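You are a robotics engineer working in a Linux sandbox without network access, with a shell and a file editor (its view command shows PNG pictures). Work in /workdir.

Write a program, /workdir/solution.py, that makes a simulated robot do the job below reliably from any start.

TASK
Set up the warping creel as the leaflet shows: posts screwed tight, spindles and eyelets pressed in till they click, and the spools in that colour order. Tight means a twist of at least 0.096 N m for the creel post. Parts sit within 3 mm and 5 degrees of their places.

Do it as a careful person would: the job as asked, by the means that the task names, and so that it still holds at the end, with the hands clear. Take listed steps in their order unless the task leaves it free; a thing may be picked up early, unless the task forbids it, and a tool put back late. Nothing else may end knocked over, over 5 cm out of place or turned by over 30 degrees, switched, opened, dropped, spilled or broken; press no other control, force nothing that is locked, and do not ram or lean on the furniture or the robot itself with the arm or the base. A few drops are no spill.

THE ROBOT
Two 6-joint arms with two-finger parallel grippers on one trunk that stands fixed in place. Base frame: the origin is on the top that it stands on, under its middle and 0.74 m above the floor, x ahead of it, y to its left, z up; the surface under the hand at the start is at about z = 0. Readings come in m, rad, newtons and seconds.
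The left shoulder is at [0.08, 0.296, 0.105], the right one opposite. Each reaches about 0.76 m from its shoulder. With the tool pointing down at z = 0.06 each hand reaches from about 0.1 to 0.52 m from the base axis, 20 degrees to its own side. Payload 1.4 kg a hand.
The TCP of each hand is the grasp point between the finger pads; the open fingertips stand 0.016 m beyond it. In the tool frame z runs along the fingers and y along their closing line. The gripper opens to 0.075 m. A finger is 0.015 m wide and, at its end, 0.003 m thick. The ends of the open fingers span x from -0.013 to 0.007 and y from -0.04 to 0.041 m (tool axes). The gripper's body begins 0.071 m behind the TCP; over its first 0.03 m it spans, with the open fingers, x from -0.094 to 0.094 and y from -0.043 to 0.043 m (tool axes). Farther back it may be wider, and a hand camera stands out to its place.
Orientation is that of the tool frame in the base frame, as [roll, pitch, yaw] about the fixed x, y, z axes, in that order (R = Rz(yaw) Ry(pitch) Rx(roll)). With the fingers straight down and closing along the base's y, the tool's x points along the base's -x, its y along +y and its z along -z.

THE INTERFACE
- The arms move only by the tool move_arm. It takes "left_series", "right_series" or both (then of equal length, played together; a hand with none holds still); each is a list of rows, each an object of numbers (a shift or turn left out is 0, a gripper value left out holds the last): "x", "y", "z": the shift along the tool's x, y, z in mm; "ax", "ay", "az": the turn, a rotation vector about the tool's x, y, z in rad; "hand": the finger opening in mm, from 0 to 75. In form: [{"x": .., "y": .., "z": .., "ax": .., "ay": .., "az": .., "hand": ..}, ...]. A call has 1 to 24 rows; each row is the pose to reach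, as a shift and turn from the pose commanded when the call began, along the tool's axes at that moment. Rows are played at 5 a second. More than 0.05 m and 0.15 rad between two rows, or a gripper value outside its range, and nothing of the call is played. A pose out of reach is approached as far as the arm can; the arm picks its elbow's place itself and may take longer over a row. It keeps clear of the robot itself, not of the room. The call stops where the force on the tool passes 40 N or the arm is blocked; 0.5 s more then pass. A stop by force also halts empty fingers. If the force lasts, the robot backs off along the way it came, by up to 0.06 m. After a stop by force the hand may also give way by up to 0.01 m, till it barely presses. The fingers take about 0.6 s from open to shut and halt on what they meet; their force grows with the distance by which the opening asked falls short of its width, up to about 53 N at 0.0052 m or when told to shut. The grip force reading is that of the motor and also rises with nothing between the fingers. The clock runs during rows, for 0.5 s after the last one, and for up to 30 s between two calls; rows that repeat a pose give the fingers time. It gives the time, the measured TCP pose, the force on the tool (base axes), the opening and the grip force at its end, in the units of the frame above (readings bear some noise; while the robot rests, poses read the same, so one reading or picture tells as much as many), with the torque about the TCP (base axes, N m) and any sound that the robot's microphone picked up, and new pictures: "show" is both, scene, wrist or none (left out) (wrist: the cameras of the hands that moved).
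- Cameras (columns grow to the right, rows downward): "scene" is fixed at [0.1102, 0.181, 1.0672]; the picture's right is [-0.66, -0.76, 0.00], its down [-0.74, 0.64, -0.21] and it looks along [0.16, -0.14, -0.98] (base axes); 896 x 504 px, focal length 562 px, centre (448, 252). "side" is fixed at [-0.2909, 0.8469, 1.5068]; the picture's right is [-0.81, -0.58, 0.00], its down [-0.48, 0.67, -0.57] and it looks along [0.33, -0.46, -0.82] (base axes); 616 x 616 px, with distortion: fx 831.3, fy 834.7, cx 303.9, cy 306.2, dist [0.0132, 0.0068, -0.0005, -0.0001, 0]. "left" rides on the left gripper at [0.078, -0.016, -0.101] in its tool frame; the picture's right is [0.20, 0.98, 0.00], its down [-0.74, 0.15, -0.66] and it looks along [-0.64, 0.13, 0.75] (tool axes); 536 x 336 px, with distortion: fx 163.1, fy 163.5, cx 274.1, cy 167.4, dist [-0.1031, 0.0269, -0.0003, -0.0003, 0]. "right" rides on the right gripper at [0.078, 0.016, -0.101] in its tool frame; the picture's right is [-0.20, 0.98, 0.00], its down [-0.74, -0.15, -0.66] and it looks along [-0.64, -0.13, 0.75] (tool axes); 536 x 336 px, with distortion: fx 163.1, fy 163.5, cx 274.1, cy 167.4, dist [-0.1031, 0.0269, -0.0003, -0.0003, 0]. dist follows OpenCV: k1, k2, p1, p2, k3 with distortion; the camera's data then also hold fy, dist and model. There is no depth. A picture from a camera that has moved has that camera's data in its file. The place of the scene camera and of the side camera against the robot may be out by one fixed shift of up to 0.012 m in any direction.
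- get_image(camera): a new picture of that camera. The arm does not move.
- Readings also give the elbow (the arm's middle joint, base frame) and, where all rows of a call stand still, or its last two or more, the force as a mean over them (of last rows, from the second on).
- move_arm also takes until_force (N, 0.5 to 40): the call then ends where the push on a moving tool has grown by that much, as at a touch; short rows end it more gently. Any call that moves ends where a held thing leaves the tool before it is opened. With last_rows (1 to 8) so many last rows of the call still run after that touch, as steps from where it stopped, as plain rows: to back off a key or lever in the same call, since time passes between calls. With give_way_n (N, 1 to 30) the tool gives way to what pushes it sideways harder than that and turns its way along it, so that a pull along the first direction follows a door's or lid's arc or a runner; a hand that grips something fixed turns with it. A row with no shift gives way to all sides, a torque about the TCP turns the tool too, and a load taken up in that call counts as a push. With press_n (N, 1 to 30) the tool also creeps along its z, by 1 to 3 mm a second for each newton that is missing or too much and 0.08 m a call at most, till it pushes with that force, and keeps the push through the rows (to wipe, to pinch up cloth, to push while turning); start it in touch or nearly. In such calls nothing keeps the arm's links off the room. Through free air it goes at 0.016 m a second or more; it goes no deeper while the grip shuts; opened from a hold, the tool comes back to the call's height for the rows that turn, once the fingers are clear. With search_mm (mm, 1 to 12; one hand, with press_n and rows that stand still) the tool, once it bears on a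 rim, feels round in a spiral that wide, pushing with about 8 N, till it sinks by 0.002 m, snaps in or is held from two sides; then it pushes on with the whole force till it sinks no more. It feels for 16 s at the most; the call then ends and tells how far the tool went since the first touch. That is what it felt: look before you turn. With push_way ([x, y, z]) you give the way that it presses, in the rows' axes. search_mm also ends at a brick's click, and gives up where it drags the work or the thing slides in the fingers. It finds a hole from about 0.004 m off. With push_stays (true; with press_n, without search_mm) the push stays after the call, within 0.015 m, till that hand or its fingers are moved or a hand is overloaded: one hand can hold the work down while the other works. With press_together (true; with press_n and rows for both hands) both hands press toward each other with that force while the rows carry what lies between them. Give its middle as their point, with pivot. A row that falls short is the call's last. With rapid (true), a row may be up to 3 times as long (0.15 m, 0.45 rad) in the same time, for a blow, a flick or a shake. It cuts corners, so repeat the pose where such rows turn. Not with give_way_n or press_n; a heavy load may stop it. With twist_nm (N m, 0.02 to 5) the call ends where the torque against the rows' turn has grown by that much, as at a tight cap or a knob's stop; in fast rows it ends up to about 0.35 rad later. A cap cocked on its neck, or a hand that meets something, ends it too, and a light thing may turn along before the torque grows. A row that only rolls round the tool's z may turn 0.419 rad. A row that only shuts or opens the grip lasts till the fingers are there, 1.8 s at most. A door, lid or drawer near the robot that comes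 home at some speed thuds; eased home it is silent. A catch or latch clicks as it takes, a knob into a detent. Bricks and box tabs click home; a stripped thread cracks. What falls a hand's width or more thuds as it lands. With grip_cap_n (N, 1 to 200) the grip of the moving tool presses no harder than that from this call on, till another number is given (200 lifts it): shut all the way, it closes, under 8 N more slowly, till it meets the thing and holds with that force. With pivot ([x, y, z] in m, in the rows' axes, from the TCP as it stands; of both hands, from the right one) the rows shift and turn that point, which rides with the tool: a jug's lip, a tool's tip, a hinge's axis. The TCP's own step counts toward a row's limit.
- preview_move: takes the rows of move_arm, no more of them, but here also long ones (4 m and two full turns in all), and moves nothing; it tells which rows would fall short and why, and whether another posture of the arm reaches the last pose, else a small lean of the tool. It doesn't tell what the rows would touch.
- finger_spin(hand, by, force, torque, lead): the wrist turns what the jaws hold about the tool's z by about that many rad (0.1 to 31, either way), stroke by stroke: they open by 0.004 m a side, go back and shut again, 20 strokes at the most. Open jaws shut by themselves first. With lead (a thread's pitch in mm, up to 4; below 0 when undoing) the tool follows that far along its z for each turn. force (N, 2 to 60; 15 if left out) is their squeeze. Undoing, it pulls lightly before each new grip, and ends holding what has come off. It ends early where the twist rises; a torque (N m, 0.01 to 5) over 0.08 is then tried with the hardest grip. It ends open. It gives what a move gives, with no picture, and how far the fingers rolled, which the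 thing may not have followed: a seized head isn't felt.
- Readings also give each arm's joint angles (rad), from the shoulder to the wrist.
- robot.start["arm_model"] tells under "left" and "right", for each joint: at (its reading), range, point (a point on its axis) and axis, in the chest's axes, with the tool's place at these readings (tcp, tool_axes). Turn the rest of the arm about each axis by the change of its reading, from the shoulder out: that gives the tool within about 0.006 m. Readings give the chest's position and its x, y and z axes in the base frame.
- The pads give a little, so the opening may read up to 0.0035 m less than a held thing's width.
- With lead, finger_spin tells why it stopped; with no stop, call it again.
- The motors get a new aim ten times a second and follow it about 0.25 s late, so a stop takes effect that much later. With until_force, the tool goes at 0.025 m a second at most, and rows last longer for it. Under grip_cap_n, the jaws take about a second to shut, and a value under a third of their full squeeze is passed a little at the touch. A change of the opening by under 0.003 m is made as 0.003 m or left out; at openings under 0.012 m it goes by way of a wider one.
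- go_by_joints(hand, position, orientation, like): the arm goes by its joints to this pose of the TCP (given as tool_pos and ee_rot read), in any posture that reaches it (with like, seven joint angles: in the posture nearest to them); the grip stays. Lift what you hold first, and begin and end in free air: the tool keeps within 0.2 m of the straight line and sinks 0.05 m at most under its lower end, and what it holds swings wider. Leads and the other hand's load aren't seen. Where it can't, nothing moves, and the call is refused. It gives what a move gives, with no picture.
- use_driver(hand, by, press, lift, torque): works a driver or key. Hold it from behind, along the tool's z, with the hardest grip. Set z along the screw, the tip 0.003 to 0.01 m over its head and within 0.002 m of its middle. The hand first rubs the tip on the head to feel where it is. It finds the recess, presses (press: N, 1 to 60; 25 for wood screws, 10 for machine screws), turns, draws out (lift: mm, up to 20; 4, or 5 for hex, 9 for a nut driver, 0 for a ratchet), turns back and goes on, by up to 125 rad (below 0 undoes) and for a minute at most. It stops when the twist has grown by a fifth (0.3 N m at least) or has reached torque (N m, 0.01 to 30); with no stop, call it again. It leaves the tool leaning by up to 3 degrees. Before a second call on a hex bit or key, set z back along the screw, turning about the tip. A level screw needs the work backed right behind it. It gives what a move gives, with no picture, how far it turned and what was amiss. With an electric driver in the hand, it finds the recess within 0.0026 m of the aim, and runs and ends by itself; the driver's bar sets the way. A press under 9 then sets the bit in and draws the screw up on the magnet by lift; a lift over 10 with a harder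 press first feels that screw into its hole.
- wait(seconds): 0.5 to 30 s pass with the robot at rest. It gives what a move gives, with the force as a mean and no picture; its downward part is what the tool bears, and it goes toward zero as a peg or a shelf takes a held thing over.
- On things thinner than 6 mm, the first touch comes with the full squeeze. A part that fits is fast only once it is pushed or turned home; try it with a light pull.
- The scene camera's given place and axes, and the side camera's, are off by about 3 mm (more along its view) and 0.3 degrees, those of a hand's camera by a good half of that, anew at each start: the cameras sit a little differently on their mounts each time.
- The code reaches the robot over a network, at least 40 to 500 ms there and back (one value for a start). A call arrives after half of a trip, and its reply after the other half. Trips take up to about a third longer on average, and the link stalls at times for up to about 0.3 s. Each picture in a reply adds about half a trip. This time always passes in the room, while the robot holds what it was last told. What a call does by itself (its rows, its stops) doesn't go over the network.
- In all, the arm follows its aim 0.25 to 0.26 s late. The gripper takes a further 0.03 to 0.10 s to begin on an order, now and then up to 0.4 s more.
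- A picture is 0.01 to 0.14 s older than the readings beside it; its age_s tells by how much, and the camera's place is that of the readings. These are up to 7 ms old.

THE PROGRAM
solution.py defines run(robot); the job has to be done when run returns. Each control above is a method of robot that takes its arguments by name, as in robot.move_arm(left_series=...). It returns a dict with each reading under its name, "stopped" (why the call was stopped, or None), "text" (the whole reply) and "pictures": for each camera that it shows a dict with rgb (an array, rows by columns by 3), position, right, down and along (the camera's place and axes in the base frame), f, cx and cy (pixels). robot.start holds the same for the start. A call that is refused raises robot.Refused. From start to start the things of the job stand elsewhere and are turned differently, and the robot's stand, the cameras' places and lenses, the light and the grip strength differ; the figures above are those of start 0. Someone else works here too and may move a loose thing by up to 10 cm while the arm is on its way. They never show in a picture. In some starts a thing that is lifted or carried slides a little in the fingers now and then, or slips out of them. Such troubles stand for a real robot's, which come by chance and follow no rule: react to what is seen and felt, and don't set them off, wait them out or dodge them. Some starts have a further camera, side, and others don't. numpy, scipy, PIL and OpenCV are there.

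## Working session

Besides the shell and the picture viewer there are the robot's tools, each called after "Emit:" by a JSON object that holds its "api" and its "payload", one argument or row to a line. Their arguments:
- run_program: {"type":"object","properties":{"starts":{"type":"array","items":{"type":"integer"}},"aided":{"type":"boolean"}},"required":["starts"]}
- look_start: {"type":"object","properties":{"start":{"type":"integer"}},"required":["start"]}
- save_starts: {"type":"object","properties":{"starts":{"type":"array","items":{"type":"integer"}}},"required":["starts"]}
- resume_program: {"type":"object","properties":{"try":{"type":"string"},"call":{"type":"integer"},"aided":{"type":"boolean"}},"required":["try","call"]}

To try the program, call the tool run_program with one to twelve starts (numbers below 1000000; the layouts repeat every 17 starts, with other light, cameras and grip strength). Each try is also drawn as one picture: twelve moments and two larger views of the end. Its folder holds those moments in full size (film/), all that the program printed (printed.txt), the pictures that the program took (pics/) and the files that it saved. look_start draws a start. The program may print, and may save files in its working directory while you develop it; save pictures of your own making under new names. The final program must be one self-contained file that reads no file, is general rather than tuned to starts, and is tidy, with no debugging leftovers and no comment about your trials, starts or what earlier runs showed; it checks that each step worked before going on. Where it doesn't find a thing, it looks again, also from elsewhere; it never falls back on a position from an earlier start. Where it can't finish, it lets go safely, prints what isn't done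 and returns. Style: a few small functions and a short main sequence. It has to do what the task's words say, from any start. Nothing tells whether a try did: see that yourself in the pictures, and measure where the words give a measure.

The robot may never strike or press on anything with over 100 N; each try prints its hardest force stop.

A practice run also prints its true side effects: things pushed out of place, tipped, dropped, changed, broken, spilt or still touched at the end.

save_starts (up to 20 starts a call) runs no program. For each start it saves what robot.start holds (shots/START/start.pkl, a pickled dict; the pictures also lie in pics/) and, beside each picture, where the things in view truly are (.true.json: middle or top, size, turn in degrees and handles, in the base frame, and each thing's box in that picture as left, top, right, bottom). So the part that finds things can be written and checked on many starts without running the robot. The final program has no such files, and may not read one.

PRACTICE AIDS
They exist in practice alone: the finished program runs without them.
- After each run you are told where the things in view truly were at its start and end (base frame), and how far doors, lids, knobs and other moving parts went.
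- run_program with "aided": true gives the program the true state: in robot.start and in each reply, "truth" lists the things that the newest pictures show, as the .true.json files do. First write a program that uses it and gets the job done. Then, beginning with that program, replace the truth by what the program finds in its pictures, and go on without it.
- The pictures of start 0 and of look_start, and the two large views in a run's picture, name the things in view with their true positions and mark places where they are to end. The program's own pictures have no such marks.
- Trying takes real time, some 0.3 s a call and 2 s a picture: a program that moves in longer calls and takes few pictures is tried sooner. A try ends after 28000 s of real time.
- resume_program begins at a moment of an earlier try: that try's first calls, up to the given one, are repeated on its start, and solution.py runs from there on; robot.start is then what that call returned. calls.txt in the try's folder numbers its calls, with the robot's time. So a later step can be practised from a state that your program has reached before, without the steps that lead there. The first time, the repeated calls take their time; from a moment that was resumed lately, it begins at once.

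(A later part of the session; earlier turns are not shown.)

```bash
cd /workdir; cat src/f_grasp.py src/i_main.py
```

```text
from e_plan import *

# ---------------------------------------------------------------- choosing a grasp

PAD, HOVER, LIFT = -3 * MM, 12 * MM, 25 * MM
Grip = namedtuple('Grip', 'spots reaches width spare force entry release tilt endwise', defaults=[False])
# For each kind of thing: the spots (x, z) at which to hold it, how far beyond the TCP these may lie, its width, the spare
# opening, the squeeze, its heights over home as it enters its seat and as it is let go, and its tilt when put down.
GRIPS = {'post': Grip([(0, z) for z in (0.12, 0.135, 0.1, 0.08)], (0.006, 0.0105), 0.02, 0.022, 50, 0.011, 0.004, 90 * DEG),
         'spindle': Grip([(0, z) for z in (0.035, 0.02, 0.05, 0.07)], (0.008, 0.0115), 0.012, 0.016, 50, 0.017, 0.003, 95.3 * DEG),
         'eyelet': Grip([(0, 0.0065), (0, 0.0085)], (0.007, 0.009, 0.011), 0.019, 0.012, 45, 0.014, 0.005, 90 * DEG),
         'rail': Grip([(x, 0.011) for x in (0, 0.03, -0.03, 0.06, -0.06, 0.09, -0.09, 0.115, -0.115, 0.135, -0.135)],
                      (0.008,), 0.03, 0.014, 55, 0.012, 0.003, 0),
         **dict.fromkeys(COLOURS, Grip([(0, z) for z in (0.05, 0.06, 0.035)], (0.006,), 0.046, 0.014, 25, 0.088, 0.002, 0))}
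# Grips that serve only to get a thing out of a tight place.
MAKESHIFTS = {'spindle': [GRIPS['spindle']._replace(spots=[(0, 0.012)]),
                          GRIPS['spindle']._replace(spots=[(0, 0.0025)], width=0.028, spare=0.012)],
              'eyelet': [GRIPS['eyelet']._replace(spots=[(0, -0.008), (0, -0.011)], width=0.012, spare=0.014),
                         GRIPS['eyelet']._replace(spots=[(0, -0.001)], width=0.026, endwise=True)]}
# The hold is the tool in the frame of the thing, once that frame is turned by the turn.
Grasp = namedtuple('Grasp', 'merit arm grip hold opening turn')


def grasp_pose(spot, lean, reach, endwise=False):
    """The tool in the frame of a thing that it holds."""
    return pose((spot[0], 0, spot[1]), X * np.pi / 2 * endwise) @ pose((0, 0, 0), Y * lean) @ DOWN @ pose((-PAD, 0, -reach))


def fits_hand(thing, holds):
    return thing.shape.distance(apply(holds, PALM[:, :3])).min(-1) > 0.016


def ease(arm, tools, shut, opening, rise, ignore, least):
    """How well each tool pose, with the fingers shut and open, and the way up from it suit the arm; -inf where it won't do."""
    merit = np.full(tools.shape[:-2], -np.inf)
    good = (np.abs(tools[..., 2, 1]) < 0.4) & (tools[..., 2, 2] < (0.1 if least > 0 else 0.35))
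    good[good] = joint_room(inverse(inv(arm.foot()) @ tools[good], arm.side)) > -0.1
    if not good.any():
        return merit
    q = arm.posture(pose(Z * np.array([0, 0, 3 * MM, rise / 2, rise])[:, None, None]) @ tools[good])
    spare, gaps = room(q).min(0), np.zeros(q.shape[:2])
    fine = spare > 0.015
    for k in range(5):
        for part in np.array_split(np.flatnonzero(fine), fine.sum() // 200 + 1) if fine.any() else []:
            gaps[k, part] = clearance(arm, q[k, part], shut if k == 1 else opening, ignore, alone=True)
        fine &= gaps[k] > least
    value = (np.interp(np.minimum(gaps[1] + 3 * MM, gaps[2:].min(0)) / MM, [-5, 5, 15], [-5, 5.5, 6.5]) + np.interp(spare, [0, 0.08, 0.16], [-4.5, 0.8, 1.5])
             - 3 * np.abs(tools[good][:, 2, 1]) - tools[good][:, 2, 2])
    value -= sum(4 * (norm(q[0] - shunned, axis=1) < 0.35) for shunned in arm.shunned)
    merit[good] = np.where(fine, value, -np.inf)
    return merit


def rate(arm, thing, grip, places, holds, spare=0.7, rise=LIFT, step=10, least=0.5 * MM):
    """For each place of a thing and each hold, the merit of the best turn of the thing, and that turn."""
    turns = about_z(np.arange(0, 360, step if thing.shape.rods else 180) * DEG)
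    if thing.shape.boxes:
        turns = np.vstack([turns @ pose((0, 0, 0), X * roll * DEG) for roll in (0, 3, -3, 6, -6)])
    tools = places[..., None, None, :, :] @ turns @ holds[:, None]
    merit = ease(arm, tools, grip.width, grip.width + spare * grip.spare, rise, [thing], least)
    merit -= 30 * np.abs(turns[:, 2, 1])
    return merit.max(-1), turns[merit.argmax(-1)]


def rate_at_seat(arm, thing, seat, holds, **options):
    grip = GRIPS[thing.kind]
    return rate(arm, thing, grip, seat.at(grip.release), holds, rise=grip.entry + HOVER - grip.release, **options)


class Reach:
    """The ways in which one arm can take a thing from where it is, with one grip."""

    def __init__(self, arm, thing, grip):
        self.arm, self.thing, self.grip = arm, thing, grip
        holds, cost, reach = map(np.array, zip(*[
            (grasp_pose(spot, lean * DEG, reach, grip.endwise), 0.3 * i + 150 * reach, reach) for i, spot in enumerate(grip.spots)
            for reach in grip.reaches for lean in ([0] if grip.endwise else range(-140, 141, 5))]))
        clear = fits_hand(thing, holds)
        self.holds, self.cost, self.plain = holds[clear], cost[clear], np.flatnonzero(reach[clear] == reach.max())

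    @cached_property
    def picks(self):
        """The merit and turn of each hold where the thing is, and the opening; in a tight place that is narrower."""
        best, where = None, self.thing.pose
        for spare, least in ((1, 0.5 * MM), (0.4, 0), (0.3, -MM * np.clip(self.thing.tries, 2, 5))):
            merit, turns = rate(self.arm, self.thing, self.grip, where, self.holds, spare, LIFT, 20 if where[2, 2] > 0.9 else 10, least)
            merit = merit - self.cost - 3 * (1 - spare)
            if best is None or merit.max() > best[0].max():
                best = merit, turns, self.grip.width + spare * self.grip.spare
            if best[0].max() > 1:
                break
        return best

    def grasp(self, merit, i):
        return Grasp(merit, self.arm, self.grip, self.holds[i], self.picks[2], self.picks[1][i])

    def direct(self, seat):
        """The best grasp that takes the thing to its seat, or None."""
        picks, best = self.picks[0], None
        order = np.argsort(-picks)[:np.isfinite(picks).sum()]
        for batch in np.array_split(order, len(order) // 16 + 1) if len(order) else []:
            if best and best.merit > picks[batch[0]] + 8:
                break
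            merit = picks[batch] + rate_at_seat(self.arm, self.thing, seat, self.holds[batch])[0]
            if merit.max() > (best.merit if best else -np.inf):
                best = self.grasp(merit.max(), batch[merit.argmax()])
        return best

    def varied(self, merits):
        """A few of the best holds, no two with the same lean."""
        chosen = []
        for i in np.argsort(-merits)[:np.isfinite(merits).sum()]:
            if (self.holds[chosen, :3, 2] @ self.holds[i, :3, 2] < np.cos(12 * DEG)).all():
                chosen.append(i)
        return np.array(chosen[:8 if self.grip.tilt else 3], int)


def resting_places(thing, n=400):
    """Poses in which a thing can be put down in the open, on the bare table or in a tray."""
    world, ground, size = thing.world, Ground(thing.world), norm(np.diff(thing.shape.bounds, axis=0))
    height = ground.at(GRID)
    flat = (world.bare & (height == 0)) | (np.abs(height - TRAY_FLOOR) < MM)
    spots = GRID[cv2.distanceTransform(flat.astype(np.uint8), cv2.DIST_L2, 3) * CELL > min(size / 2 + 0.02, 0.05)]
    spots = spots[np.min([norm(spots - at, axis=1) for at in SHOULDER.values()], 0) < 0.5]
    spots = spots[world.rng.integers(len(spots), size=n)]
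    places = np.c_[spots[:, :2], world.rng.uniform(0, 2 * np.pi, n), [GRIPS[thing.kind].tilt] * n, np.ones(n)]
    places[:, :2] -= heading(places[:, 2])[:, :2] * np.sin(places[:, 3:4]) * thing.shape.bounds.mean(0)[2]
    poses, balls = ground.rest(thing.shape, places), thing.shape.balls
    others = [other for other in world.things if other is not thing]
    level = poses[:, 2, 3] - ground.at(spots) < 0.016
    return poses[level & (solid_gap(others, apply(poses, balls[:, :3]) + 0.008 * Z, balls[:, 3]) > 0.006)]


def rate_at_rest(arm, thing, grip, places, holds, **options):
    return rate(arm, thing, grip, places, holds, step=20 if grip.endwise else 180 if grip.tilt else 40, **options)


def by_way_of_rest(reaches, makeshifts, seat):
    """Grasps that take a thing to a resting place from which it can be taken to its seat, each with that place."""
    thing, grip = reaches[0].thing, reaches[0].grip
    places = resting_places(thing)
    onward = np.full(len(places), -np.inf)
    for reach in reaches:
        puts = np.full(len(reach.cost), -np.inf)
        puts[reach.plain] = rate_at_seat(reach.arm, thing, seat, reach.holds[reach.plain], step=20)[0] - reach.cost[reach.plain]
        holds = reach.varied(puts)
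        if len(holds):
            onward = np.maximum(onward, (rate_at_rest(reach.arm, thing, grip, places, reach.holds[holds], spare=1)[0] + puts[holds]).max(1))
    onward -= 2 * norm(places[:, :3, 3] - thing.pose[:3, 3], axis=1)
    options = []
    for batch in np.array_split(np.argsort(-onward), len(places) // 40 + 1):
        for reach in reaches + makeshifts:
            holds = reach.varied(reach.picks[0])
            if len(holds):
                puts = rate_at_rest(reach.arm, thing, reach.grip, places[batch], reach.holds[holds])[0]
                merit = onward[batch, None] + reach.picks[0][holds] + puts - (18 if reach in reaches else 20)
                i, k = np.unravel_index(merit.argmax(), merit.shape)
                options.append((reach.grasp(merit[i, k], holds[k]), places[batch[i]]))
        if any(np.isfinite(grasp.merit) for grasp, _ in options):
            break
    return options


def plan(thing, seat):
    """A grasp for a thing, and the place at which it is to be put down first, if it can't go straight to its seat."""
    reaches, makeshifts = ([Reach(arm, thing, grip) for arm in thing.world.arms for grip in grips]
                           for grips in ([GRIPS[thing.kind]], MAKESHIFTS.get(thing.kind, [])))
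    options = [(grasp, None) for grasp in (reach.direct(seat) for reach in reaches) if grasp]
    if not any(grasp.merit > 10 for grasp, _ in options):
        options += by_way_of_rest(reaches, makeshifts, seat)
    return max((option for option in options if np.isfinite(option[0].merit)), key=lambda option: option[0].merit, default=(None, None))


def stand_off(arm, tool, opening, distance=0.035):
    """The pose near this one from which the open hand has the clearest straight way to it."""
    ways = unit(np.array([Z, -tool[:3, 2], Z - tool[:3, 2], tool[:3, 0], tool[:3, 0] + Z, -tool[:3, 0] + Z, -tool[:3, 0]]))
    poses = pose(ways[:, None] * np.linspace(0.25, 1, 4)[:, None] * distance) @ tool
    q = arm.posture(poses)
    gaps = np.where(usable(q), clearance(arm, np.nan_to_num(q).reshape(-1, 6), opening).reshape(-1, 4), -1)
    merit = np.minimum(gaps.min(1), 4 * MM) + 0.1 * np.minimum(gaps[:, -1], 10 * MM) - 0.1 * MM * np.arange(len(ways))
    return poses[merit.argmax(), -1] if merit.max() > -0.5 else tool


def stroke(arm, post, hold):
    """The longest run of postures in which the hand turns clockwise with a post."""
    q = arm.posture(post.pose @ about_z(-np.arange(0, 720, 6.5) * DEG) @ hold)
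    good = room(q) > 0.03
    if good.any():
        good[good] = clearance(arm, q[good], 0.04, [post], alone=True) > 6 * MM
    return q[max((run[good[run]] for run in np.split(np.arange(len(q)), np.flatnonzero(~good))), key=len)]


def turning_hold(post):
    """The arm and the hold that give the longest strokes with a post."""
    holds = [grasp_pose((0, height), lean * DEG, 0) for lean in (0, -8, -16, -24, 8, 16, 24) for height in (0.125, 0.11, 0.09)]
    return max(((arm, hold) for arm in post.world.arms for hold in holds if fits_hand(post, hold)),
               key=lambda option: min(len(stroke(option[0], post, option[1])), 30) - 15 * abs(option[1][0, 2]))


def yielding(arm, q, point):
    """How far beyond postures q the joints have to be aimed for each newton that bears down on a point."""
    moments = joint_moments(link_frames(q, arm.side), apply(inv(arm.foot()), point), -Z)
    return moments * (1 / STIFFNESS + np.abs(arm.error[12:18]))


def push_poses(arm, point, n=2500):
    """Tool poses about a point in which the shut fingertips can bear down on it, and what each costs."""
    rng = arm.world.rng
    turns = pose((0, 0, 0), heading(rng.uniform(0, 2 * np.pi, n)) * rng.uniform(0, 1.1, (n, 1))) @ about_z(rng.uniform(0, 2 * np.pi, n)) @ DOWN
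    tools = turns @ pose(np.clip(5 * turns[:, 2, :3], -1, 1) * [0.007, 0.003, 0] - [-0.002, 0, 0.016])
    q = arm.posture(pose(point + np.array([0, 0.016])[:, None, None] * Z) @ tools)
    good = (room(q) > 0.03).all(0)
    tools, q = tools[good], q[0, good]
    give = yielding(arm, q, point) if len(q) else q
    cost = np.where(joint_room(q + 25 * give) > 0.02, 35 * norm(give, axis=1) + 0.1 * tools[:, 2, 2], np.inf)
    cost += 0.1 * (joint_room(q + 35 * give) < 0.02) + sum(0.1 * (norm(q - shunned, axis=1) < 0.35) for shunned in arm.shunned)
    best = np.argsort(cost)[:min(np.isfinite(cost).sum(), 40)]
    return [(cost[i], arm, tools[i]) for i in best if clearance(arm, arm.posture(pose(point + 0.012 * Z) @ tools[i])[None], 0, alone=True) > 7 * MM]
from h_skill import *

# ---------------------------------------------------------------- the job


def run(robot):
    shop, seats = Shop(robot), []
    try:
        seats = seats_of(shop.base, survey(shop))
        for seat in seats:
            mount(shop, seat)
        print('The creel is set up.')
    except (Snag, ValueError, robot.Refused) as snag:
        print('Not finished, as %s. Still to be mounted: %s.' % (snag, ', '.join(s.kind for s in seats if not s.done) or 'all parts'))
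    finally:
        clear_hands(shop)
```

```bash
cd /workdir; cat src/g_look.py
```

```text
from f_grasp import *

# ---------------------------------------------------------------- looking

FIXTURES = ('base', 'spindle board', 'spool board')
PARTS = ('rail', 'post', 'post', *COLOURS, *['spindle'] * 4, *['eyelet'] * 4)
LOST, SLIDE = -4, spread(2.5, 0.1, 2.5, 0.1, 2.5, 0.1)
# The share of its outline that a find has to show, where that isn't the usual one.
PLAIN = {**dict.fromkeys(FIXTURES, 0.42), 'eyelet': 0.36, **dict.fromkeys(('blue', 'red', 'yellow'), 0.15)}
PARKED = np.array([1, -0.6, 0, 1.4, 0, 0])
# Where the leaflet draws the spools, from left to right, in two of its panels.
DRAWN = np.array([[(0, -0.1256 - 0.0168 * i, 0.203 - 0.0025 * i), (0, -0.0234 - 0.0172 * i, 0.0685 - 0.0023 * i)] for i in range(4)])


class Snag(Exception):
    """A step didn't work out."""


def need(condition, complaint):
    if not condition:
        raise Snag(complaint)


class Shop(World):
    """The robot and the things of the job."""

    def __init__(self, robot):
        super().__init__()
        self.robot, self.rng, self.bare = robot, np.random.default_rng(0), np.zeros(GRID.shape[:2], bool)
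        self.arms, self.phantoms, self.clutter = [Arm(self, robot, side) for side in SHOULDER], [], np.ones(self.bare.shape)
        self.scene = Node(self, picture_pose(robot.start['pictures']['scene']), spread(7, 7, 7, 0.3, 0.3, 0.5))
        for kind in ('mast', 'unseen'):
            Node(self, np.eye(4), kind=kind)
        for kind in (*FIXTURES, 'label', 'leaflet', 'wall', *PARTS):
            Node(self, kind=kind)
        self.base = self['base']

    def __getitem__(self, kind):
        return next(node for node in self.nodes if node.kind == kind)

    def clock(self):
        return self.arms[0].reply['t']

    def missing(self, kind):
        return [node for node in self.nodes if node.kind == kind and not node.known]

    def loose(self, kinds=PARTS):
        return [thing for thing in self.things if thing.kind in kinds and thing.parent is None]

    def suspect(self, thing):
        """Allow that a fixture has been pushed or a held thing has slid a long way; tells whether the thing is such."""
        if thing.kind in FIXTURES:
            self.forget(thing, 1, spread(10, 10, 0, 0, 0, 2.5))
        holders = [arm for arm in self.arms if arm.held is thing]
        for arm in holders:
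            self.forget(arm.hand, 1, 4 * HAND_DOUBT)
            self.doubt(thing, 3 * SLIDE, arm.hand.pose)
        return thing.kind in FIXTURES or bool(holders)

    def look(self, arm=None, picture=None):
        """Take a picture with a hand's camera, else the scene camera, and bring the model into line with it."""
        name = arm.side if arm else 'scene'
        view = View(picture or self.robot.get_image(camera=name)['pictures'][name], arm.camera if arm else self.scene)
        for each in self.arms:
            view.hide(np.c_[each.balls(each.q)])
        things = [thing for thing in self.seen if thing.kind != 'leaflet' or self['unseen'].known]
        view.tally = self.fit(view, things, self.suspect) if things else {}
        if view.fitted:
            self.bare |= bare_table(view)
            self.clutter = clutter_gap(self, Ground(self))
            for thing, (expected, shown) in view.tally.items():
                thing.trust = min(thing.trust + shown - 0.17 * expected, 2)
        if arm:
            view.camera = None
        return view


def park(arm):
    """Fold the arm up out of the way; tells whether it got there."""
    goal = PARKED * np.r_[np.sign(SHOULDER[arm.side][1]), np.ones(5)]
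    return norm(goal - arm.q) < 0.1 or travel(arm, goal) or travel(arm, goal * np.r_[0, np.ones(5)])


def turn_of(arm):
    """Make room for this arm."""
    park(arm.other)
    return arm


def view_of(shop, point, distance, arm=None, views=()):
    """Views (one or none) of a point by a hand's camera, if possible from another side than these views."""
    arms = [arm] if arm else sorted(shop.arms, key=lambda arm: norm(point - SHOULDER[arm.side]))
    for more, arm in itertools.product((0, 0.05, 0.1, 0.2), arms):
        if norm(point - SHOULDER[arm.side]) < 0.8:
            for q in viewpoints(turn_of(arm), [point + 0.02 * Z], [distance + more - 0.02] * 2, [view.pose[:3, 3] for view in views])[:2]:
                if travel(arm, q):
                    view = shop.look(arm)
                    return [view] if view.fitted or sum(expected for expected, _ in view.tally.values()) < 30 else []
    return []


def close_views(shop, point):
    """Views of a point from close by and from two sides."""
    views = view_of(shop, point, 0.19)
    return views + view_of(shop, point, 0.19, views=views)


def overview(shop):
    """A view by the scene camera, with both arms out of its way."""
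    for arm in shop.arms:
        park(arm)
    return shop.look()


def middle(thing):
    return apply(thing.pose, thing.shape.bounds.mean(0))


def settle(thing, where, size):
    """Put a thing at rest at a pose that is good to about size mm and degrees."""
    flat = spread(1, 1, 0, 0, 0, 0.4) if thing.shape.boxes else spread(1, 1, 0.2, 0.3, 0.3, 0)
    centre = pose(apply(where, thing.shape.bounds.mean(0)))
    thing.place(where, size * (flat if where[2, 2] > 0.9995 else spread(1, 1, 0.7, 1, 1, 1)), axes=centre)


def slide_into_place(thing, views, flips=(0,)):
    """Slide a long rod along its axis, and with flips turn it end for end, to where the views show it best."""
    def merit(local):
        thing.local = local
        return sum(Edges(thing.world, view, [thing]).tally()[0] @ [-0.2, 1] for view in views)

    start, length = thing.local, thing.shape.bounds[:, 2].sum()
    best = max((start @ pose(Z * (shift * MM + flip * length), X * np.pi * flip) for flip in flips for shift in range(-14, 15)), key=merit)
    log('   slide', twist(inv(start) @ best) / spread(*[1] * 6), merit(best) - merit(start))
    thing.local = best if merit(best) > merit(start) + 3 / len(flips) else start


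def refit(thing, views, where):
    settle(thing, where, 1.5)
    for view in views:
        thing.world.fit(view, [thing])


def trial(thing, views, where, weight):
    """How well views agree with a thing that is fitted to them from this pose on."""
    before = thing.world.state()
    refit(thing, views, where)
    expected, shown = sum(Edges(thing.world, view, [thing]).tally()[0] for view in views)
    thing.world.restore(before)
    return np.sqrt(weight) * shown - 0.2 * expected


def locate(shop, kind, views):
    """Put the missing things of a kind where these views show them; gives the place of a find too faint to count."""
    search = views and shop.missing(kind) and Search(shop, [view.follow() for view in views], kind)
    for thing in shop.missing(kind) if search else []:
        where, expected, shown = search.best()
        log('   locate', kind, where[:3, 3] / MM, where[:3, 2], '%.0f %.2f' % (shown, shown / (expected + 1e-9)))
        if shown < max(PLAIN.get(kind, 0.32) * expected, 12 if kind == 'eyelet' else 20):
            return where[:3, 3] if shown > 0.25 * expected else None
        if kind == 'eyelet':
            where = max(search.rivals(where), key=lambda rival: trial(thing, views, *rival))[0]
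        refit(thing, views, where)
        if kind == 'post' and thing.pose[2, 2] < 0.9:
            slide_into_place(thing, views, (0, 1))
        settle(thing, thing.pose, 1.2)


def hunt(shop, kind, near, views, enough=1):
    """Look from above, after each faint find, and ever wider round a place, till enough loose things of a kind are known."""
    spiral = (np.clip(near + 0.08 * np.sqrt(i) * heading(2.4 * i), [0.1, -0.55, 0], [0.5, 0.85, 0]) for i in itertools.count())
    hints, later = [], []
    for turn in range(24):
        hint = locate(shop, kind, views + later[-6:])
        if len(shop.loose([kind])) >= enough:
            return
        if turn == 16:
            shop.phantoms.clear()
        if turn % 8 == 0:
            views = [view for view in views if not view.camera] + [overview(shop)]
        elif hint is not None and all(norm(hint - old) > 0.03 for old in hints):
            hints.append(hint)
            later += close_views(shop, hint)
        else:
            later += view_of(shop, next(spiral), 0.24) + view_of(shop, next(spiral), 0.24)
    raise Snag('no %s is to be seen' % kind)


def shades(shop, views, points):
    """The mean colour of each row of points, by the views that show them; NaN if none does."""
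    total, count = 0, 0
    for view in views:
        pixels, sight = view.follow().project(points), points - view.pose[:3, 3]
        depth, away = shop.cast(view.pose[:3, 3], unit(sight).reshape(-1, 3))[0].reshape(sight.shape[:2]), norm(sight, axis=2)
        weight = (view.shows(pixels) * (depth > away - 5 * MM) * (view.focal[0] / away) ** 2)[..., None]
        total, count = total + (weight * view.sample(view.balanced(), pixels)).sum(1), count + weight.sum(1)
    return total / np.where(count > 0, count, np.nan)


def find_front(shop, views):
    """Turn the model of the base so that its label lies where the views show it."""
    label = SHAPES['label'].edges[:, :3] * [0.5, 0.9, 1] + SHAPES['label'].bounds.mean(0) * [0.5, 0, 0]
    for _ in range(4):
        front, back = shades(shop, views, apply(shop.base.pose, [label, label * [-1, 1, 1]]))[:, 2]
        log('   front', front, back)
        if abs(front - back) > 0.2:
            shop.base.place(shop.base.pose @ about_z(np.pi * (back > front)), np.zeros(6))
            return shop['label'].place(shop.base.pose, np.zeros(6), shop.base)
        views = view_of(shop, middle(shop.base), 0.34, views=views) or views
    raise Snag("the base's label is not to be seen")


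def read_leaflet(shop, views):
    """The colours of the spools, from left to right, as the leaflet draws them."""
    points = apply(shop['leaflet'].pose, (DRAWN[:, :, None] + Z * np.array([[-3], [0], [3]]) * MM).reshape(4, -1, 3))
    for _ in range(5):
        tints = chroma(shades(shop, views, points))
        tints -= tints.mean(0)
        fits = sorted((np.sum(unit(tints.ravel()) * TINTS[[COLOUR[name] for name in order]].ravel()), order)
                      for order in itertools.permutations(COLOURS))
        log('   leaflet', fits[-1], fits[-2][0])
        if fits[-1][0] > 1.02 * fits[-2][0] > 1:
            return fits[-1][1]
        views = views + view_of(shop, points.mean((0, 1)), 0.3, views=views)
    raise Snag('the leaflet cannot be read')


def survey(shop):
    """Find the fixtures and the tall parts from high above; gives the order of the colours."""
    views = [shop.look(picture=shop.robot.start['pictures']['scene'])]
    for arm in shop.arms:
        arm.play(arm.sweep(arm.q, arm.q - [0, 0.55, 0, 0, 0, 0]), rest=0)
    views.append(overview(shop))
    for kind in FIXTURES[::-1]:
        hunt(shop, kind, np.array([0.3, 0.15, 0]), views)
    shop.forget(shop.base, 0, np.zeros(6))
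    for arm in shop.arms[::-1]:
        board = min((middle(shop[kind]) for kind in FIXTURES[1:]), key=lambda at: -at[1] * SHOULDER[arm.side][1])
        for share in (0.55, 0.1, 1.1):
            views += view_of(shop, share * board + (1 - share) * middle(shop.base), 0.36, arm, views[-1:])
    find_front(shop, views)
    for kind in ('leaflet', 'rail', 'post', *COLOURS):
        hunt(shop, kind, home(shop, kind), views, PARTS.count(kind) or 1)
    locate(shop, 'spindle', views)
    sheet = shop['leaflet'].pose
    shop['wall'].place(frame(sheet[:3, 3], sheet[:3, 0], Z), np.zeros(6))
    order = read_leaflet(shop, views)
    shop['unseen'].known = False
    return order


def home(shop, kind):
    """Where things of a kind are first looked for."""
    if kind == 'leaflet':
        return apply(shop.base.pose, 0.2 * X)
    return middle(shop['spool board' if kind in (*COLOURS, 'eyelet') else 'spindle board'])


def catch_up(shop, views):
    """Find those things again that the pictures no longer show at their places."""
    for thing in shop.loose((*FIXTURES, *PARTS)):
        if thing.trust < LOST:
            log('   lost', thing.kind, thing.trust)
            before, count, thing.known = thing.pose, len(shop.loose([thing.kind])), False
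            hunt(shop, thing.kind, before[:3, 3], views, 0 if thing.kind in ('spindle', 'eyelet') else count)
            if thing is shop.base and thing.pose[:3, 0] @ before[:3, 0] < 0:
                settle(thing, thing.pose @ about_z(np.pi), 1.2)


def covered(thing):
    """Whether another loose thing lies on this one."""
    balls = thing.shape.balls
    raised = apply(thing.pose, balls[:, :3]) + Z * np.array([8, 16, 24])[:, None, None] * MM
    return solid_gap([other for other in thing.world.loose() if other is not thing], raised, balls[:, 3]).min() < -2 * MM


def fetch(shop, kind):
    """A loose thing of a kind that lies free, just seen from close by."""
    for _ in range(8):
        if not shop.loose([kind]):
            lost = shop.missing(kind)[0]
            hunt(shop, kind, middle(lost) if lost.pose[:3, 3].any() else home(shop, kind), [])
        thing = min(shop.loose([kind]), key=lambda thing: (covered(thing), thing.tries))
        spot, tries, thing.tries = middle(thing), thing.tries, 0
        settle(thing, thing.pose, 2)
        views = close_views(shop, spot)
        if views and (kind in ('spindle', 'eyelet') or thing.pose[2, 2] < 0.9):
            thing.known = False
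            locate(shop, kind, views)
        catch_up(shop, views)
        near = [other for other in shop.loose([kind]) if norm(middle(other) - spot) < 0.02]
        for thing in near[:1]:
            thing.tries = tries + 1
            if views and not covered(thing):
                return thing
    raise Snag('no %s can be made out' % kind)
```

```bash
cd /workdir; cat src/h_skill.py
```

```text
from g_look import *

# ---------------------------------------------------------------- handling the parts

NEAR, HOOK_TILT, PATIENCE = 5 * MM, 14 * DEG, 2400
EASED_GRIP, TURNING_GRIP, TIGHT, THREAD_TURNS, PUSHES = 1, 28, 0.11, 4.4, (8, 14, 19, 24, 28, 32, 35)


class Seat:
    """The place of a part on the part in another seat."""

    def __init__(self, kind, on, place, turn=0.0, part=None):
        self.kind, self.on, self.local, self.part, self.done = kind, on, pose(place, Z * turn), part, False

    def at(self, height=0.0):
        return self.on.part.pose @ self.local @ pose(Z * height)


def has_hold(arm, grip):
    """Whether the fingers stand as far apart as they do with this grip."""
    return abs(arm.opening - grip.width + 1.3 * MM) < 2.7 * MM


def loosen(arm, share=1.0):
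    """Allow that the held thing may have slid between the pads."""
    arm.world.doubt(arm.held, share * SLIDE, arm.hand.pose)


def jog(fixture, size):
    """Allow that a fixture may have been pushed by about size mm."""
    fixture.world.forget(fixture, 1, size * spread(1, 1, 0, 0, 0, 0.3))


def reach_for(shop, thing, grasp):
    """Put the open fingers round a thing, drawing back while they come to rest beside the mark; gives the last view."""
    arm, drift = turn_of(grasp.arm), np.zeros(3)
    start = stand_off(arm, thing.pose @ grasp.turn @ grasp.hold, grasp.opening)
    need(set_opening(arm, grasp.opening) and travel(arm, arm.posture(start)), 'there is no way to the ' + thing.kind)
    for attempt in range(3):
        view = shop.look(arm)
        need(min(other.trust for other in shop.loose()) > LOST, 'things have moved')
        mark = thing.pose @ grasp.turn @ grasp.hold
        need(arm.move(pose(-drift) @ mark, 7 * MM), 'the hand stopped short of the ' + thing.kind)
        miss = (arm.hand.pose - mark)[:3, 3]
        log('   reached', miss / MM, arm.force)
        if norm(miss) < (3.5 + attempt) * MM and miss[2] < 3.5 * MM:
            return view
        drift = np.clip(drift + 0.6 * miss, -4 * MM, 4 * MM)
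        arm.move(start)
    raise Snag('the fingers do not get round the ' + thing.kind)


def disturbed(before, after):
    """Whether a fixture that one view showed clearly is no longer at its place in the next."""
    tallies = [np.c_[tally, after.tally[thing]] for thing, tally in before.tally.items() if thing.kind in FIXTURES]
    return any(expected.min() > 25 and 0.45 * (shown / expected)[0] > max((shown / expected)[1], 0.18) for expected, shown in tallies)


def take(shop, thing, grasp):
    """Pick a thing up and lift it clear."""
    arm, before = grasp.arm, reach_for(shop, thing, grasp)
    arm.grip(0, grasp.grip.force)
    grips = [grasp.grip] + [GRIPS[thing.kind], *MAKESHIFTS.get(thing.kind, [])] * (grasp.grip is not GRIPS[thing.kind])
    thing.grip = next((grip for grip in grips if has_hold(arm, grip)), grasp.grip)
    hand = arm.hand.pose
    miss = twist(inv(hand) @ thing.pose @ grasp.turn @ grasp.hold)
    log('   gripped %.1f' % (arm.opening / MM), miss / spread(*[1] * 6))
    for kind in FIXTURES[1:]:
        jog(shop[kind], 0.3)
    if arm.opening < 7 * MM:
        shop.phantoms.append((thing.shape, middle(thing)))
    need(has_hold(arm, thing.grip), 'the fingers missed the ' + thing.kind)
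    thing.place(hand @ pose(miss[:3] * (X + Z), miss[3:] * Y) @ inv(grasp.hold), spread(1.2, 0.4, 1.2, 0.5, 3, 0.5), arm.hand, hand)
    arm.held = thing
    need(arm.move(pose(Z * LIFT) @ hand, 5 * MM) and has_hold(arm, thing.grip), 'the %s did not come up' % thing.kind)
    if disturbed(before, shop.look(arm)):
        arm.move(hand, 5 * MM)
        let_go(arm, thing.pose, spread(3, 3, 2, 3, 3, 3))
        raise Snag('the tray came up with the ' + thing.kind)


def let_go(arm, where, sigma, parent=None):
    """Open the fingers, with the thing coming to rest at a pose, and draw the hand back."""
    thing = arm.held
    arm.grip(thing.grip.width + 0.7 * thing.grip.spare)
    arm.held = None
    thing.place(where, sigma, parent)
    arm.world.look(arm)
    arm.move(stand_off(arm, arm.hand.pose, arm.opening), 7 * MM)


def put_down(shop, arm, places):
    """Put the held thing down at the easiest of these resting places, from just above it if the fingers need the room."""
    thing = arm.held
    for drop in (0, 5 * MM, 12 * MM):
        merit, turns = rate_at_rest(arm, thing, thing.grip, pose(drop * Z) @ places, inv(thing.local)[None], least=-2 * MM)
        order = np.argsort(5 * norm(places[:, :3, 3] - thing.pose[:3, 3], axis=1) - merit[:, 0])[:min(np.isfinite(merit).sum(), 5)]
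        for place in places[order] @ turns[order, 0]:
            if travel(arm, arm.posture(pose(Z * (drop + 0.02)) @ place @ inv(thing.local))):
                shop.look(arm)
                need(arm.move(pose(drop * Z) @ place @ inv(thing.local), 5 * MM), 'the %s was not put down' % thing.kind)
                return let_go(arm, pose((thing.pose - place)[:3, 3] * [1, 1, 0]) @ place, spread(2, 2, 2, 2, 2, 2))
    raise Snag('there is no way to put the %s down' % thing.kind)


class Fitting:
    """Guides the part in an arm's fingers into its seat, while the other hand's camera watches from the side."""

    def __init__(self, arm, seat):
        self.arm, self.seat, self.part, self.grip, self.shop = arm, seat, arm.held, arm.held.grip, arm.world
        merit, turns = rate_at_seat(arm, self.part, seat, inv(self.part.local)[None], least=-2 * MM)
        need(np.isfinite(merit[0]), 'the %s is held awry' % seat.kind)
        self.turn, tips = turns[0], np.outer(POST_ROW, X) if seat.kind == 'rail' else [Z * self.part.shape.bounds[0, 2]]
        self.tips = np.array(sorted(tips, key=lambda tip: norm(apply(self.part.local, tip))))
        self.aims = np.tile(Z * (self.grip.entry + HOVER), (len(tips), 1))
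        self.misses, self.lean = [[] for _ in tips], np.zeros(3)

    def homes(self):
        return apply(self.seat.at() @ self.turn, self.tips)

    def offsets(self):
        """Where each tip of the part is against its home."""
        return apply(self.part.pose, self.tips) - self.homes()

    def drifts(self):
        """How far each tip is wont to end beside its aim."""
        return np.array([sum(misses, np.zeros(3)) / (len(misses) + 0.5) for misses in self.misses])

    def tool(self):
        """The tool pose that puts the tips at their aims."""
        centre, aims = self.homes().mean(0), self.aims - self.drifts()
        levers = self.homes() - centre
        turn = self.lean + np.cross(levers, aims).sum(0) / (np.square(levers).sum() + 1e-9)
        return pose(centre + aims.mean(0), turn) @ pose(-centre) @ self.seat.at() @ self.turn @ inv(self.part.local)

    def check(self, moved):
        need(moved and has_hold(self.arm, self.grip), 'the %s met something' % self.seat.kind)

    def go(self, k, height, step):
        self.aims[k, 2] = height
        self.check(self.arm.move(self.tool(), step))

    def watch(self, k):
        """Bring the other hand's camera to where it sees a tip well, from another side than before."""
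        other, ring = self.arm.other, 7 * MM * heading(np.arange(4) * np.pi / 2)
        points = apply(self.part.pose, self.tips[k]) + np.vstack([0 * Z, ring, ring + 8 * MM * Z, 0.03 * Z, 0.06 * Z])
        eyes = [arm.camera.pose[:3, 3] for arm in (self.arm, other)][:1 + bool(self.misses[k])]
        any(travel(other, q) for q in viewpoints(other, points, (0.16, 0.38), eyes, sideways=True)[:6])

    def look(self, share):
        loosen(self.arm, share)
        views = [self.shop.look(arm) for arm in self.shop.arms]
        if share == 1 and self.seat.kind in ('post', 'spindle'):
            slide_into_place(self.part, views)
        need(self.part.trust > LOST, 'the %s is not to be seen in the hand' % self.seat.kind)

    def approach(self, k, aside):
        """Bring a tip to a point just over its hole."""
        self.aims[k] = Z * (self.grip.entry + NEAR) + aside
        for _ in range(4):
            if norm((self.offsets() - self.aims)[k] * [1, 1, 0.3]) < 1.2 * MM:
                return
            self.check(self.arm.move(self.tool(), 3 * MM) if k else self.arm.creep(self.tool()))
            log('     near', self.offsets()[k] / MM)
            self.misses[k].append((self.offsets() - self.aims + self.drifts())[k].clip(-5 * MM, 5 * MM))

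    def sinks(self, k):
        """Lower a tip into its hole; tells whether it went along, by the arm's readings and then by the pictures."""
        for depth in (5 * MM, min(self.grip.entry - self.grip.release + MM, 11 * MM)):
            self.go(k, self.grip.entry - depth, 3 * MM)
            log('     sink %.0f' % (depth / MM), self.offsets()[k] / MM, self.arm.force)
            if self.offsets()[k, 2] > self.grip.entry - 1.2 * MM - 0.3 * depth:
                return False
        self.look(0.3)
        log('     seen', self.offsets()[k] / MM)
        return self.offsets()[k, 2] < self.grip.entry - 4 * MM and norm(self.offsets()[k, :2]) < 4 * MM

    def enter(self, k):
        """Get one tip into its hole, trying again a little aside while it lands on the rim."""
        entry = self.grip.entry
        for attempt in range(13):
            if attempt % 6 == 0:
                self.watch(k)
            self.look(0.3 if attempt % 3 else 1)
            log('   hover', k, attempt, self.offsets()[k] / MM, 'in hand', twist(self.part.local) / spread(*[1] * 6))
            self.approach(k, heading(2.4 * attempt) * np.clip(0.35 * (attempt - 3), 0, 2.5) * MM)
            if attempt:
                if self.sinks(k):
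                    return
                self.go(k, entry + HOVER, 6 * MM)
                jog(self.shop.base, 0.2)
        raise Snag('the %s does not go in' % self.seat.kind)

    def lower(self):
        if self.offsets()[:, 2].max() > self.grip.release + 0.02:
            park(self.arm.other)
        self.go(slice(None), self.grip.release - MM, 5 * MM)
        log('   down', self.offsets().ravel() / MM, self.arm.force)
        need((self.offsets()[:, 2] < self.grip.entry - 2.5 * MM).all(), 'the %s sticks' % self.seat.kind)

    def run(self):
        need(any(travel(self.arm, self.arm.posture(pose(Z * more) @ self.tool())) for more in (0.01, 0)),
             'there is no way to the seat of the ' + self.seat.kind)
        for k in range(len(self.tips)):
            self.enter(k)
        self.lower()
        self.seat.part = self.part
        jog(self.shop.base, 0.3)
        let_go(self.arm, self.seat.at(self.grip.release - MM), spread(0.3, 0.3, 2, 0.5, 0.5, 0), self.seat.on.part)
        self.shop.look(self.arm.other)
        log('   seated', twist(inv(self.seat.at()) @ self.part.pose) / spread(*[1] * 6), self.part.trust)
        need(self.part.trust > LOST, 'the %s did not stay in its seat' % self.seat.kind)


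class Hooking(Fitting):
    """Fits a stubby peg whose place in the fingers is vague: it is drawn tilted over its hole till its low edge catches."""

    def aim(self, way, along, aside, height):
        """Aim at the pose in which the peg leans toward a level way; the rest is in mm from the hole's mouth."""
        self.lean = HOOK_TILT * np.cross(Z, way)
        self.aims[0] = (along * way + aside * np.cross(Z, way) + height * Z) * MM + self.grip.entry * Z
        return self.tool()

    def ways(self):
        """Level ways toward which the arm has room to tilt the peg, the best first."""
        closing = self.arm.hand.pose[:3, 1]
        ways = heading(np.arctan2(closing[1], closing[0]) + np.arange(8) * np.pi / 4)
        q = self.arm.posture(np.array([[self.aim(way, along, 0, height) for along, height in ((0, -6), (-9, 6), (7, 0))] for way in ways]))
        gaps = clearance(self.arm, np.nan_to_num(q[:, 0]), alone=True)
        merit = 20 * np.minimum(room(q).min(1), 0.12) + np.minimum(gaps / MM, 2) - np.abs(ways @ closing)
        return ways[np.argsort(-merit)[:np.sum((room(q).min(1) > 0.02) & (gaps > -2 * MM))]]

    def depth(self):
        return self.grip.entry - self.offsets()[0, 2]

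    def catches(self, way, aside):
        """Draw the peg along a line over the hole, from the flat beside it; tells whether it dropped."""
        across = np.cross(Z, way)
        for along, height in ((-9, 5), (-9, -8), (-5, -8), (-2, -8), (1, -8), (4, -8), (7, -8)):
            if not self.arm.move(self.aim(way, along, aside, height), 3 * MM):
                return False
            log('     hook', self.offsets()[0] @ np.c_[way, across] / MM, '%.1f' % (self.depth() / MM))
            if along == -9:
                self.flat = self.depth()
            if self.depth() > min(self.flat + 2.5 * MM, 6 * MM):
                return True
            if along in (-9, 4):
                self.misses[0].append(across * np.clip((self.offsets() - self.aims + self.drifts())[0] @ across, -4 * MM, 4 * MM))
        return self.depth() > 3 * MM

    def sunk(self):
        return self.depth() > min(self.flat + 6.5 * MM, 7.5 * MM)

    def rights(self):
        """Let the caught peg swing in an eased grip while its head is brought over the hole; tells whether it went deep."""
        self.misses, self.aims = [[]], self.offsets()
        self.go(0, self.aims[0, 2] - MM, 2 * MM)
        self.arm.grip(0, EASED_GRIP)
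        closing = unit(self.arm.hand.pose[:3, 1] * [1, 1, 0])
        over = closing * (self.offsets()[0] @ closing)
        log('     eased', self.offsets()[0] / MM, self.arm.force, '%.1f' % (self.arm.opening / MM))
        for aside in (0, 3, -3, 0):
            if not self.sunk():
                self.lean, self.aims[0] = np.zeros(3), over + aside * MM * np.cross(closing, Z)
                self.go(0, self.grip.release - 3 * MM, 2 * MM)
                log('     sink', self.offsets()[0] / MM, self.arm.force)
        return self.sunk() and norm(self.offsets()[0, :2]) < 8 * MM

    def enter(self, k):
        for turn in range(2):
            self.watch(k)
            self.look(1)
            log('   hover', k, turn, self.offsets()[k] / MM, 'in hand', twist(self.part.local) / spread(*[1] * 6))
            for way in self.ways()[:turn + 1][-1:]:
                for aside in (0, 2.3, -2.3, 4.5, -4.5):
                    if self.catches(way, aside) and self.rights():
                        return
                    self.aims = self.offsets()
                    self.go(k, self.grip.entry + 8 * MM, 5 * MM)
                    self.arm.grip(0, self.grip.force)
                    jog(self.shop.base, 0.2)
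        raise Snag('the %s does not go in' % self.seat.kind)

    def lower(self):
        """A peg that has sunk is let go however deep it gets: pulling it back would lift the rail."""
        self.aims = self.offsets() * [1, 1, 0] + Z * (self.grip.release - 2 * MM)
        self.arm.move(self.tool(), 2 * MM)
        log('   down', self.offsets().ravel() / MM, self.arm.force)


def drag(arm, q):
    """Play a stroke; gives the mean torque that the wrist bore in it."""
    torques = []
    for part in np.array_split(q[1:], 2):
        need(arm.play(part, rest=0) or 'left the tool' in arm.reply['text'], 'the post could not be turned')
        torques += [STIFFNESS[5] * arm.strain[5], arm.reply[arm.side + '_wrist_torque'][2]]
    return np.mean(torques)


def screw(shop, seat):
    """Turn a post stroke by stroke till the fingers, with a squeeze that twists well enough, twice slip on it."""
    post = seat.part
    arm, hold = turning_hold(post)
    q = stroke(turn_of(arm), post, hold)
    need(len(q) > 6 and set_opening(arm, 0.04) and travel(arm, arm.posture(stand_off(arm, arm.tool(q[0]), 0.04))),
         'there is no way to turn the post')
    shop.look(arm)
    need(post.trust > LOST and arm.move(arm.tool(stroke(arm, post, hold)[0]), 7 * MM), 'the post is not within reach')
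    turned, slips = 0, 0
    while (slips < 2 or turned < THREAD_TURNS) and turned < 2 * THREAD_TURNS:
        q = stroke(arm, post, hold)
        need(arm.play(q[:1]) and arm.grip(0, TURNING_GRIP) and has_hold(arm, post.grip), 'the fingers missed the post')
        torque = drag(arm, q)
        arm.grip(0.036)
        torque += drag(arm, q[::-1])
        turned, slips = turned + (len(q) - 1) * 6.5 / 360, (slips + 1) * (torque > TIGHT)
        jog(shop.base, 2.5 if slips else 0.5)
        shop.forget(post, 1, spread(0, 0, 0.6, 0, 0, 0))
        shop.look(arm)
        log('   stroke %.2f torque %.2f' % (turned, torque), twist(inv(seat.at()) @ post.pose) / spread(*[1] * 6))
    arm.move(stand_off(arm, arm.hand.pose, arm.opening), 7 * MM)
    need(slips >= 2, 'the post does not tighten')


def press(shop, seat):
    """Bear down on a part with the shut fingertips, ever harder, till it clicks."""
    part = seat.part
    top = Z * part.shape.bounds[1, 2]
    options = sorted((option for arm in shop.arms for option in push_poses(arm, apply(part.pose, top))), key=lambda o: o[0])
    for _, arm, tool in options[:5]:
        if set_opening(turn_of(arm), 0) and travel(arm, arm.posture(pose(apply(part.pose, top) + 0.014 * Z) @ tool)):
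            break
    else:
        raise Snag('there is no way to press the ' + seat.kind)
    for height in (5 * MM, -2 * MM):
        shop.look(arm)
        need(part.trust > LOST and arm.move(pose(apply(part.pose, top) + height * Z) @ tool, 3 * MM), 'the %s is not within reach' % seat.kind)
    q, clicks = arm.q, arm.clicks
    give = yielding(arm, q, apply(part.pose, top))
    log('   press', arm.side, 'lean %.0f' % (np.arccos(-tool[2, 2]) / DEG), give * 30 / DEG)
    for force in PUSHES:
        if not arm.steer([forward(np.clip(q + force * give, LOW + 0.003, HIGH - 0.003), arm.side)] * 2) or arm.clicks > clicks:
            break
        log('    push', force, arm.force, (arm.q - q) / DEG)
    arm.steer([forward(q + share * force * give, arm.side) for share in (0.6, 0.3, 0, 0)])
    arm.move(pose(apply(part.pose, top) + 0.014 * Z) @ tool, 5 * MM)
    jog(shop.base, 1)
    shop.look(arm)
    need(arm.clicks > clicks, 'the %s did not click' % seat.kind)


def bring(shop, seat):
    """Fetch a part and set it into its seat; if no one grasp will do for that, put it down in between."""
    for _ in range(4):
        thing = fetch(shop, seat.kind)
        grasp, rest = plan(thing, seat)
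        need(grasp, 'the %s cannot be grasped' % seat.kind)
        log(' ', seat.kind, middle(thing) / MM, grasp.arm.side, 'merit %.1f' % grasp.merit, twist(grasp.hold) / spread(*[1] * 6), 'rest' if rest is not None else '')
        take(shop, thing, grasp)
        if rest is None:
            return (Hooking if seat.kind == 'eyelet' else Fitting)(grasp.arm, seat).run()
        put_down(shop, grasp.arm, rest[None])
        thing.tries = -1
    raise Snag('the %s cannot be brought to its seat' % seat.kind)


def lift_out(arm):
    """Raise the held thing straight up till it is clear of everything, or as far as the arm can."""
    tools = pose(Z * np.arange(0.02, 0.125, 0.01)[:, None]) @ arm.hand.pose
    tools = tools[np.cumprod(joint_room(arm.posture(tools)) > 0.01) > 0]
    if len(tools):
        arm.move(tools[np.minimum(clearance(arm, arm.posture(tools), load=load_of(arm), alone=True), 0.02).argmax()], 5 * MM)


def free_hands(shop):
    """Get both hands empty and clear of things."""
    for arm in shop.arms:
        thing = arm.held
        if thing and has_hold(arm, thing.grip):
            lift_out(turn_of(arm))
            put_down(shop, arm, resting_places(thing))
        elif thing:
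            thing.place(thing.pose, np.zeros(6))
            arm.held, thing.trust = None, 2 * LOST
        if clearance(arm, arm.q[None]) < 0.01:
            arm.grip(min(arm.opening + 0.008, 0.075))
            arm.move(stand_off(arm, arm.hand.pose, arm.opening), 7 * MM)


def recover(shop, seat):
    """After a snag, empty the hands and find again what has left its place."""
    free_hands(shop)
    if seat.part and seat.part.trust < LOST:
        seat.part.place(seat.part.pose, np.zeros(6))
        seat.part.trust, seat.part = 2 * LOST, None
    catch_up(shop, [])
    need(seat.on.part.trust > 10 * LOST, 'the %s has left its place' % seat.on.kind)


def mount(shop, seat):
    """Fill a seat and make its part fast, with fresh tries after snags."""
    deadline = shop.clock() + PATIENCE
    for attempt in itertools.count():
        try:
            if attempt:
                recover(shop, seat)
            if seat.part is None:
                bring(shop, seat)
            if seat.kind in FASTENING:
                FASTENING[seat.kind](shop, seat)
            seat.part.place(seat.at(), spread(0.2, 0.2, 0.3, 0.15, 0.15, 0), seat.on.part)
            seat.done = True
            return
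        except (Snag, ValueError, shop.robot.Refused) as snag:
            log('SNAG', snag, '' if isinstance(snag, Snag) else __import__('traceback').format_exc())
            need(attempt < 15 and shop.clock() < deadline, str(snag))
            for arm in shop.arms:
                arm.shunned.append(arm.q)


FASTENING = {'post': screw, 'spindle': press, 'eyelet': press}


def seats_of(base, colours):
    """The seats of the creel, in the order of the leaflet."""
    base = Seat('base', None, (0, 0, 0), part=base)
    posts = [Seat('post', base, (0, y, BASE_TOP)) for y in POST_ROW]
    spindles = [Seat('spindle', base, (0, y, BASE_TOP)) for y in ROW]
    spools = [Seat(colour, spindle, (0, 0, 0.005)) for colour, spindle in zip(colours, spindles)]
    rail = Seat('rail', base, (0, 0, BASE_TOP + POST_HEIGHT), 90 * DEG)
    return [*posts, *spindles, *spools, rail, *(Seat('eyelet', rail, (x, 0, RAIL_HEIGHT)) for x in ROW)]


def clear_hands(shop):
    """Put down what is still held and fold both arms away."""
    try:
        free_hands(shop)
    except Snag as snag:
        print('A hand is not free, as %s.' % snag)
    for arm in shop.arms * 2:
        park(arm)
```

```bash
cd /workdir; grep -h -i "leant" runs/034_start82/log.txt | head; grep -h "!!" runs/034_start*/log.txt | sed 's/^ *[0-9]* *[0-9]* *//' | sed 's/[0-9.-]\+/N/g' | sort | uniq -c | sort -rn | head -30
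```

```text
 816 1989    !! ['the left upper arm leant on something, up to 7 N']
 817 1993    !! ['the left upper arm leant on something, up to 18 N']
 818 1999    !! ['the left upper arm leant on something, up to 12 N']
 819 1999    !! ['the left upper arm leant on something, up to 12 N']
 822 2006    !! ['the left upper arm leant on something, up to 14 N']
 823 2008    !! ['the left upper arm leant on something, up to 9 N']
     79 !! ['heard: snap']
      6 !! ['the left upper arm leant on something, up to N N']
      2 !! ['stopped in row N (left hand): the held thing left the tool; the commanded pose is now the measured one']
      1 !! ['stopped in row N (right hand): the force on the tool passed its limit at N N (the readings are from after the stop); the commanded pose is now the measured one']
      1 !! ['stopped in row N (left hand): the force on the tool passed its limit at N N (the readings are from after the stop); the commanded pose is now the measured one']
      1 !! ['heard: thud']
      1 !! ["left hand out of reach, approached as far as the arm can: row N (row N: the arm would meet the robot's body; short by N m and N rad)"]
```

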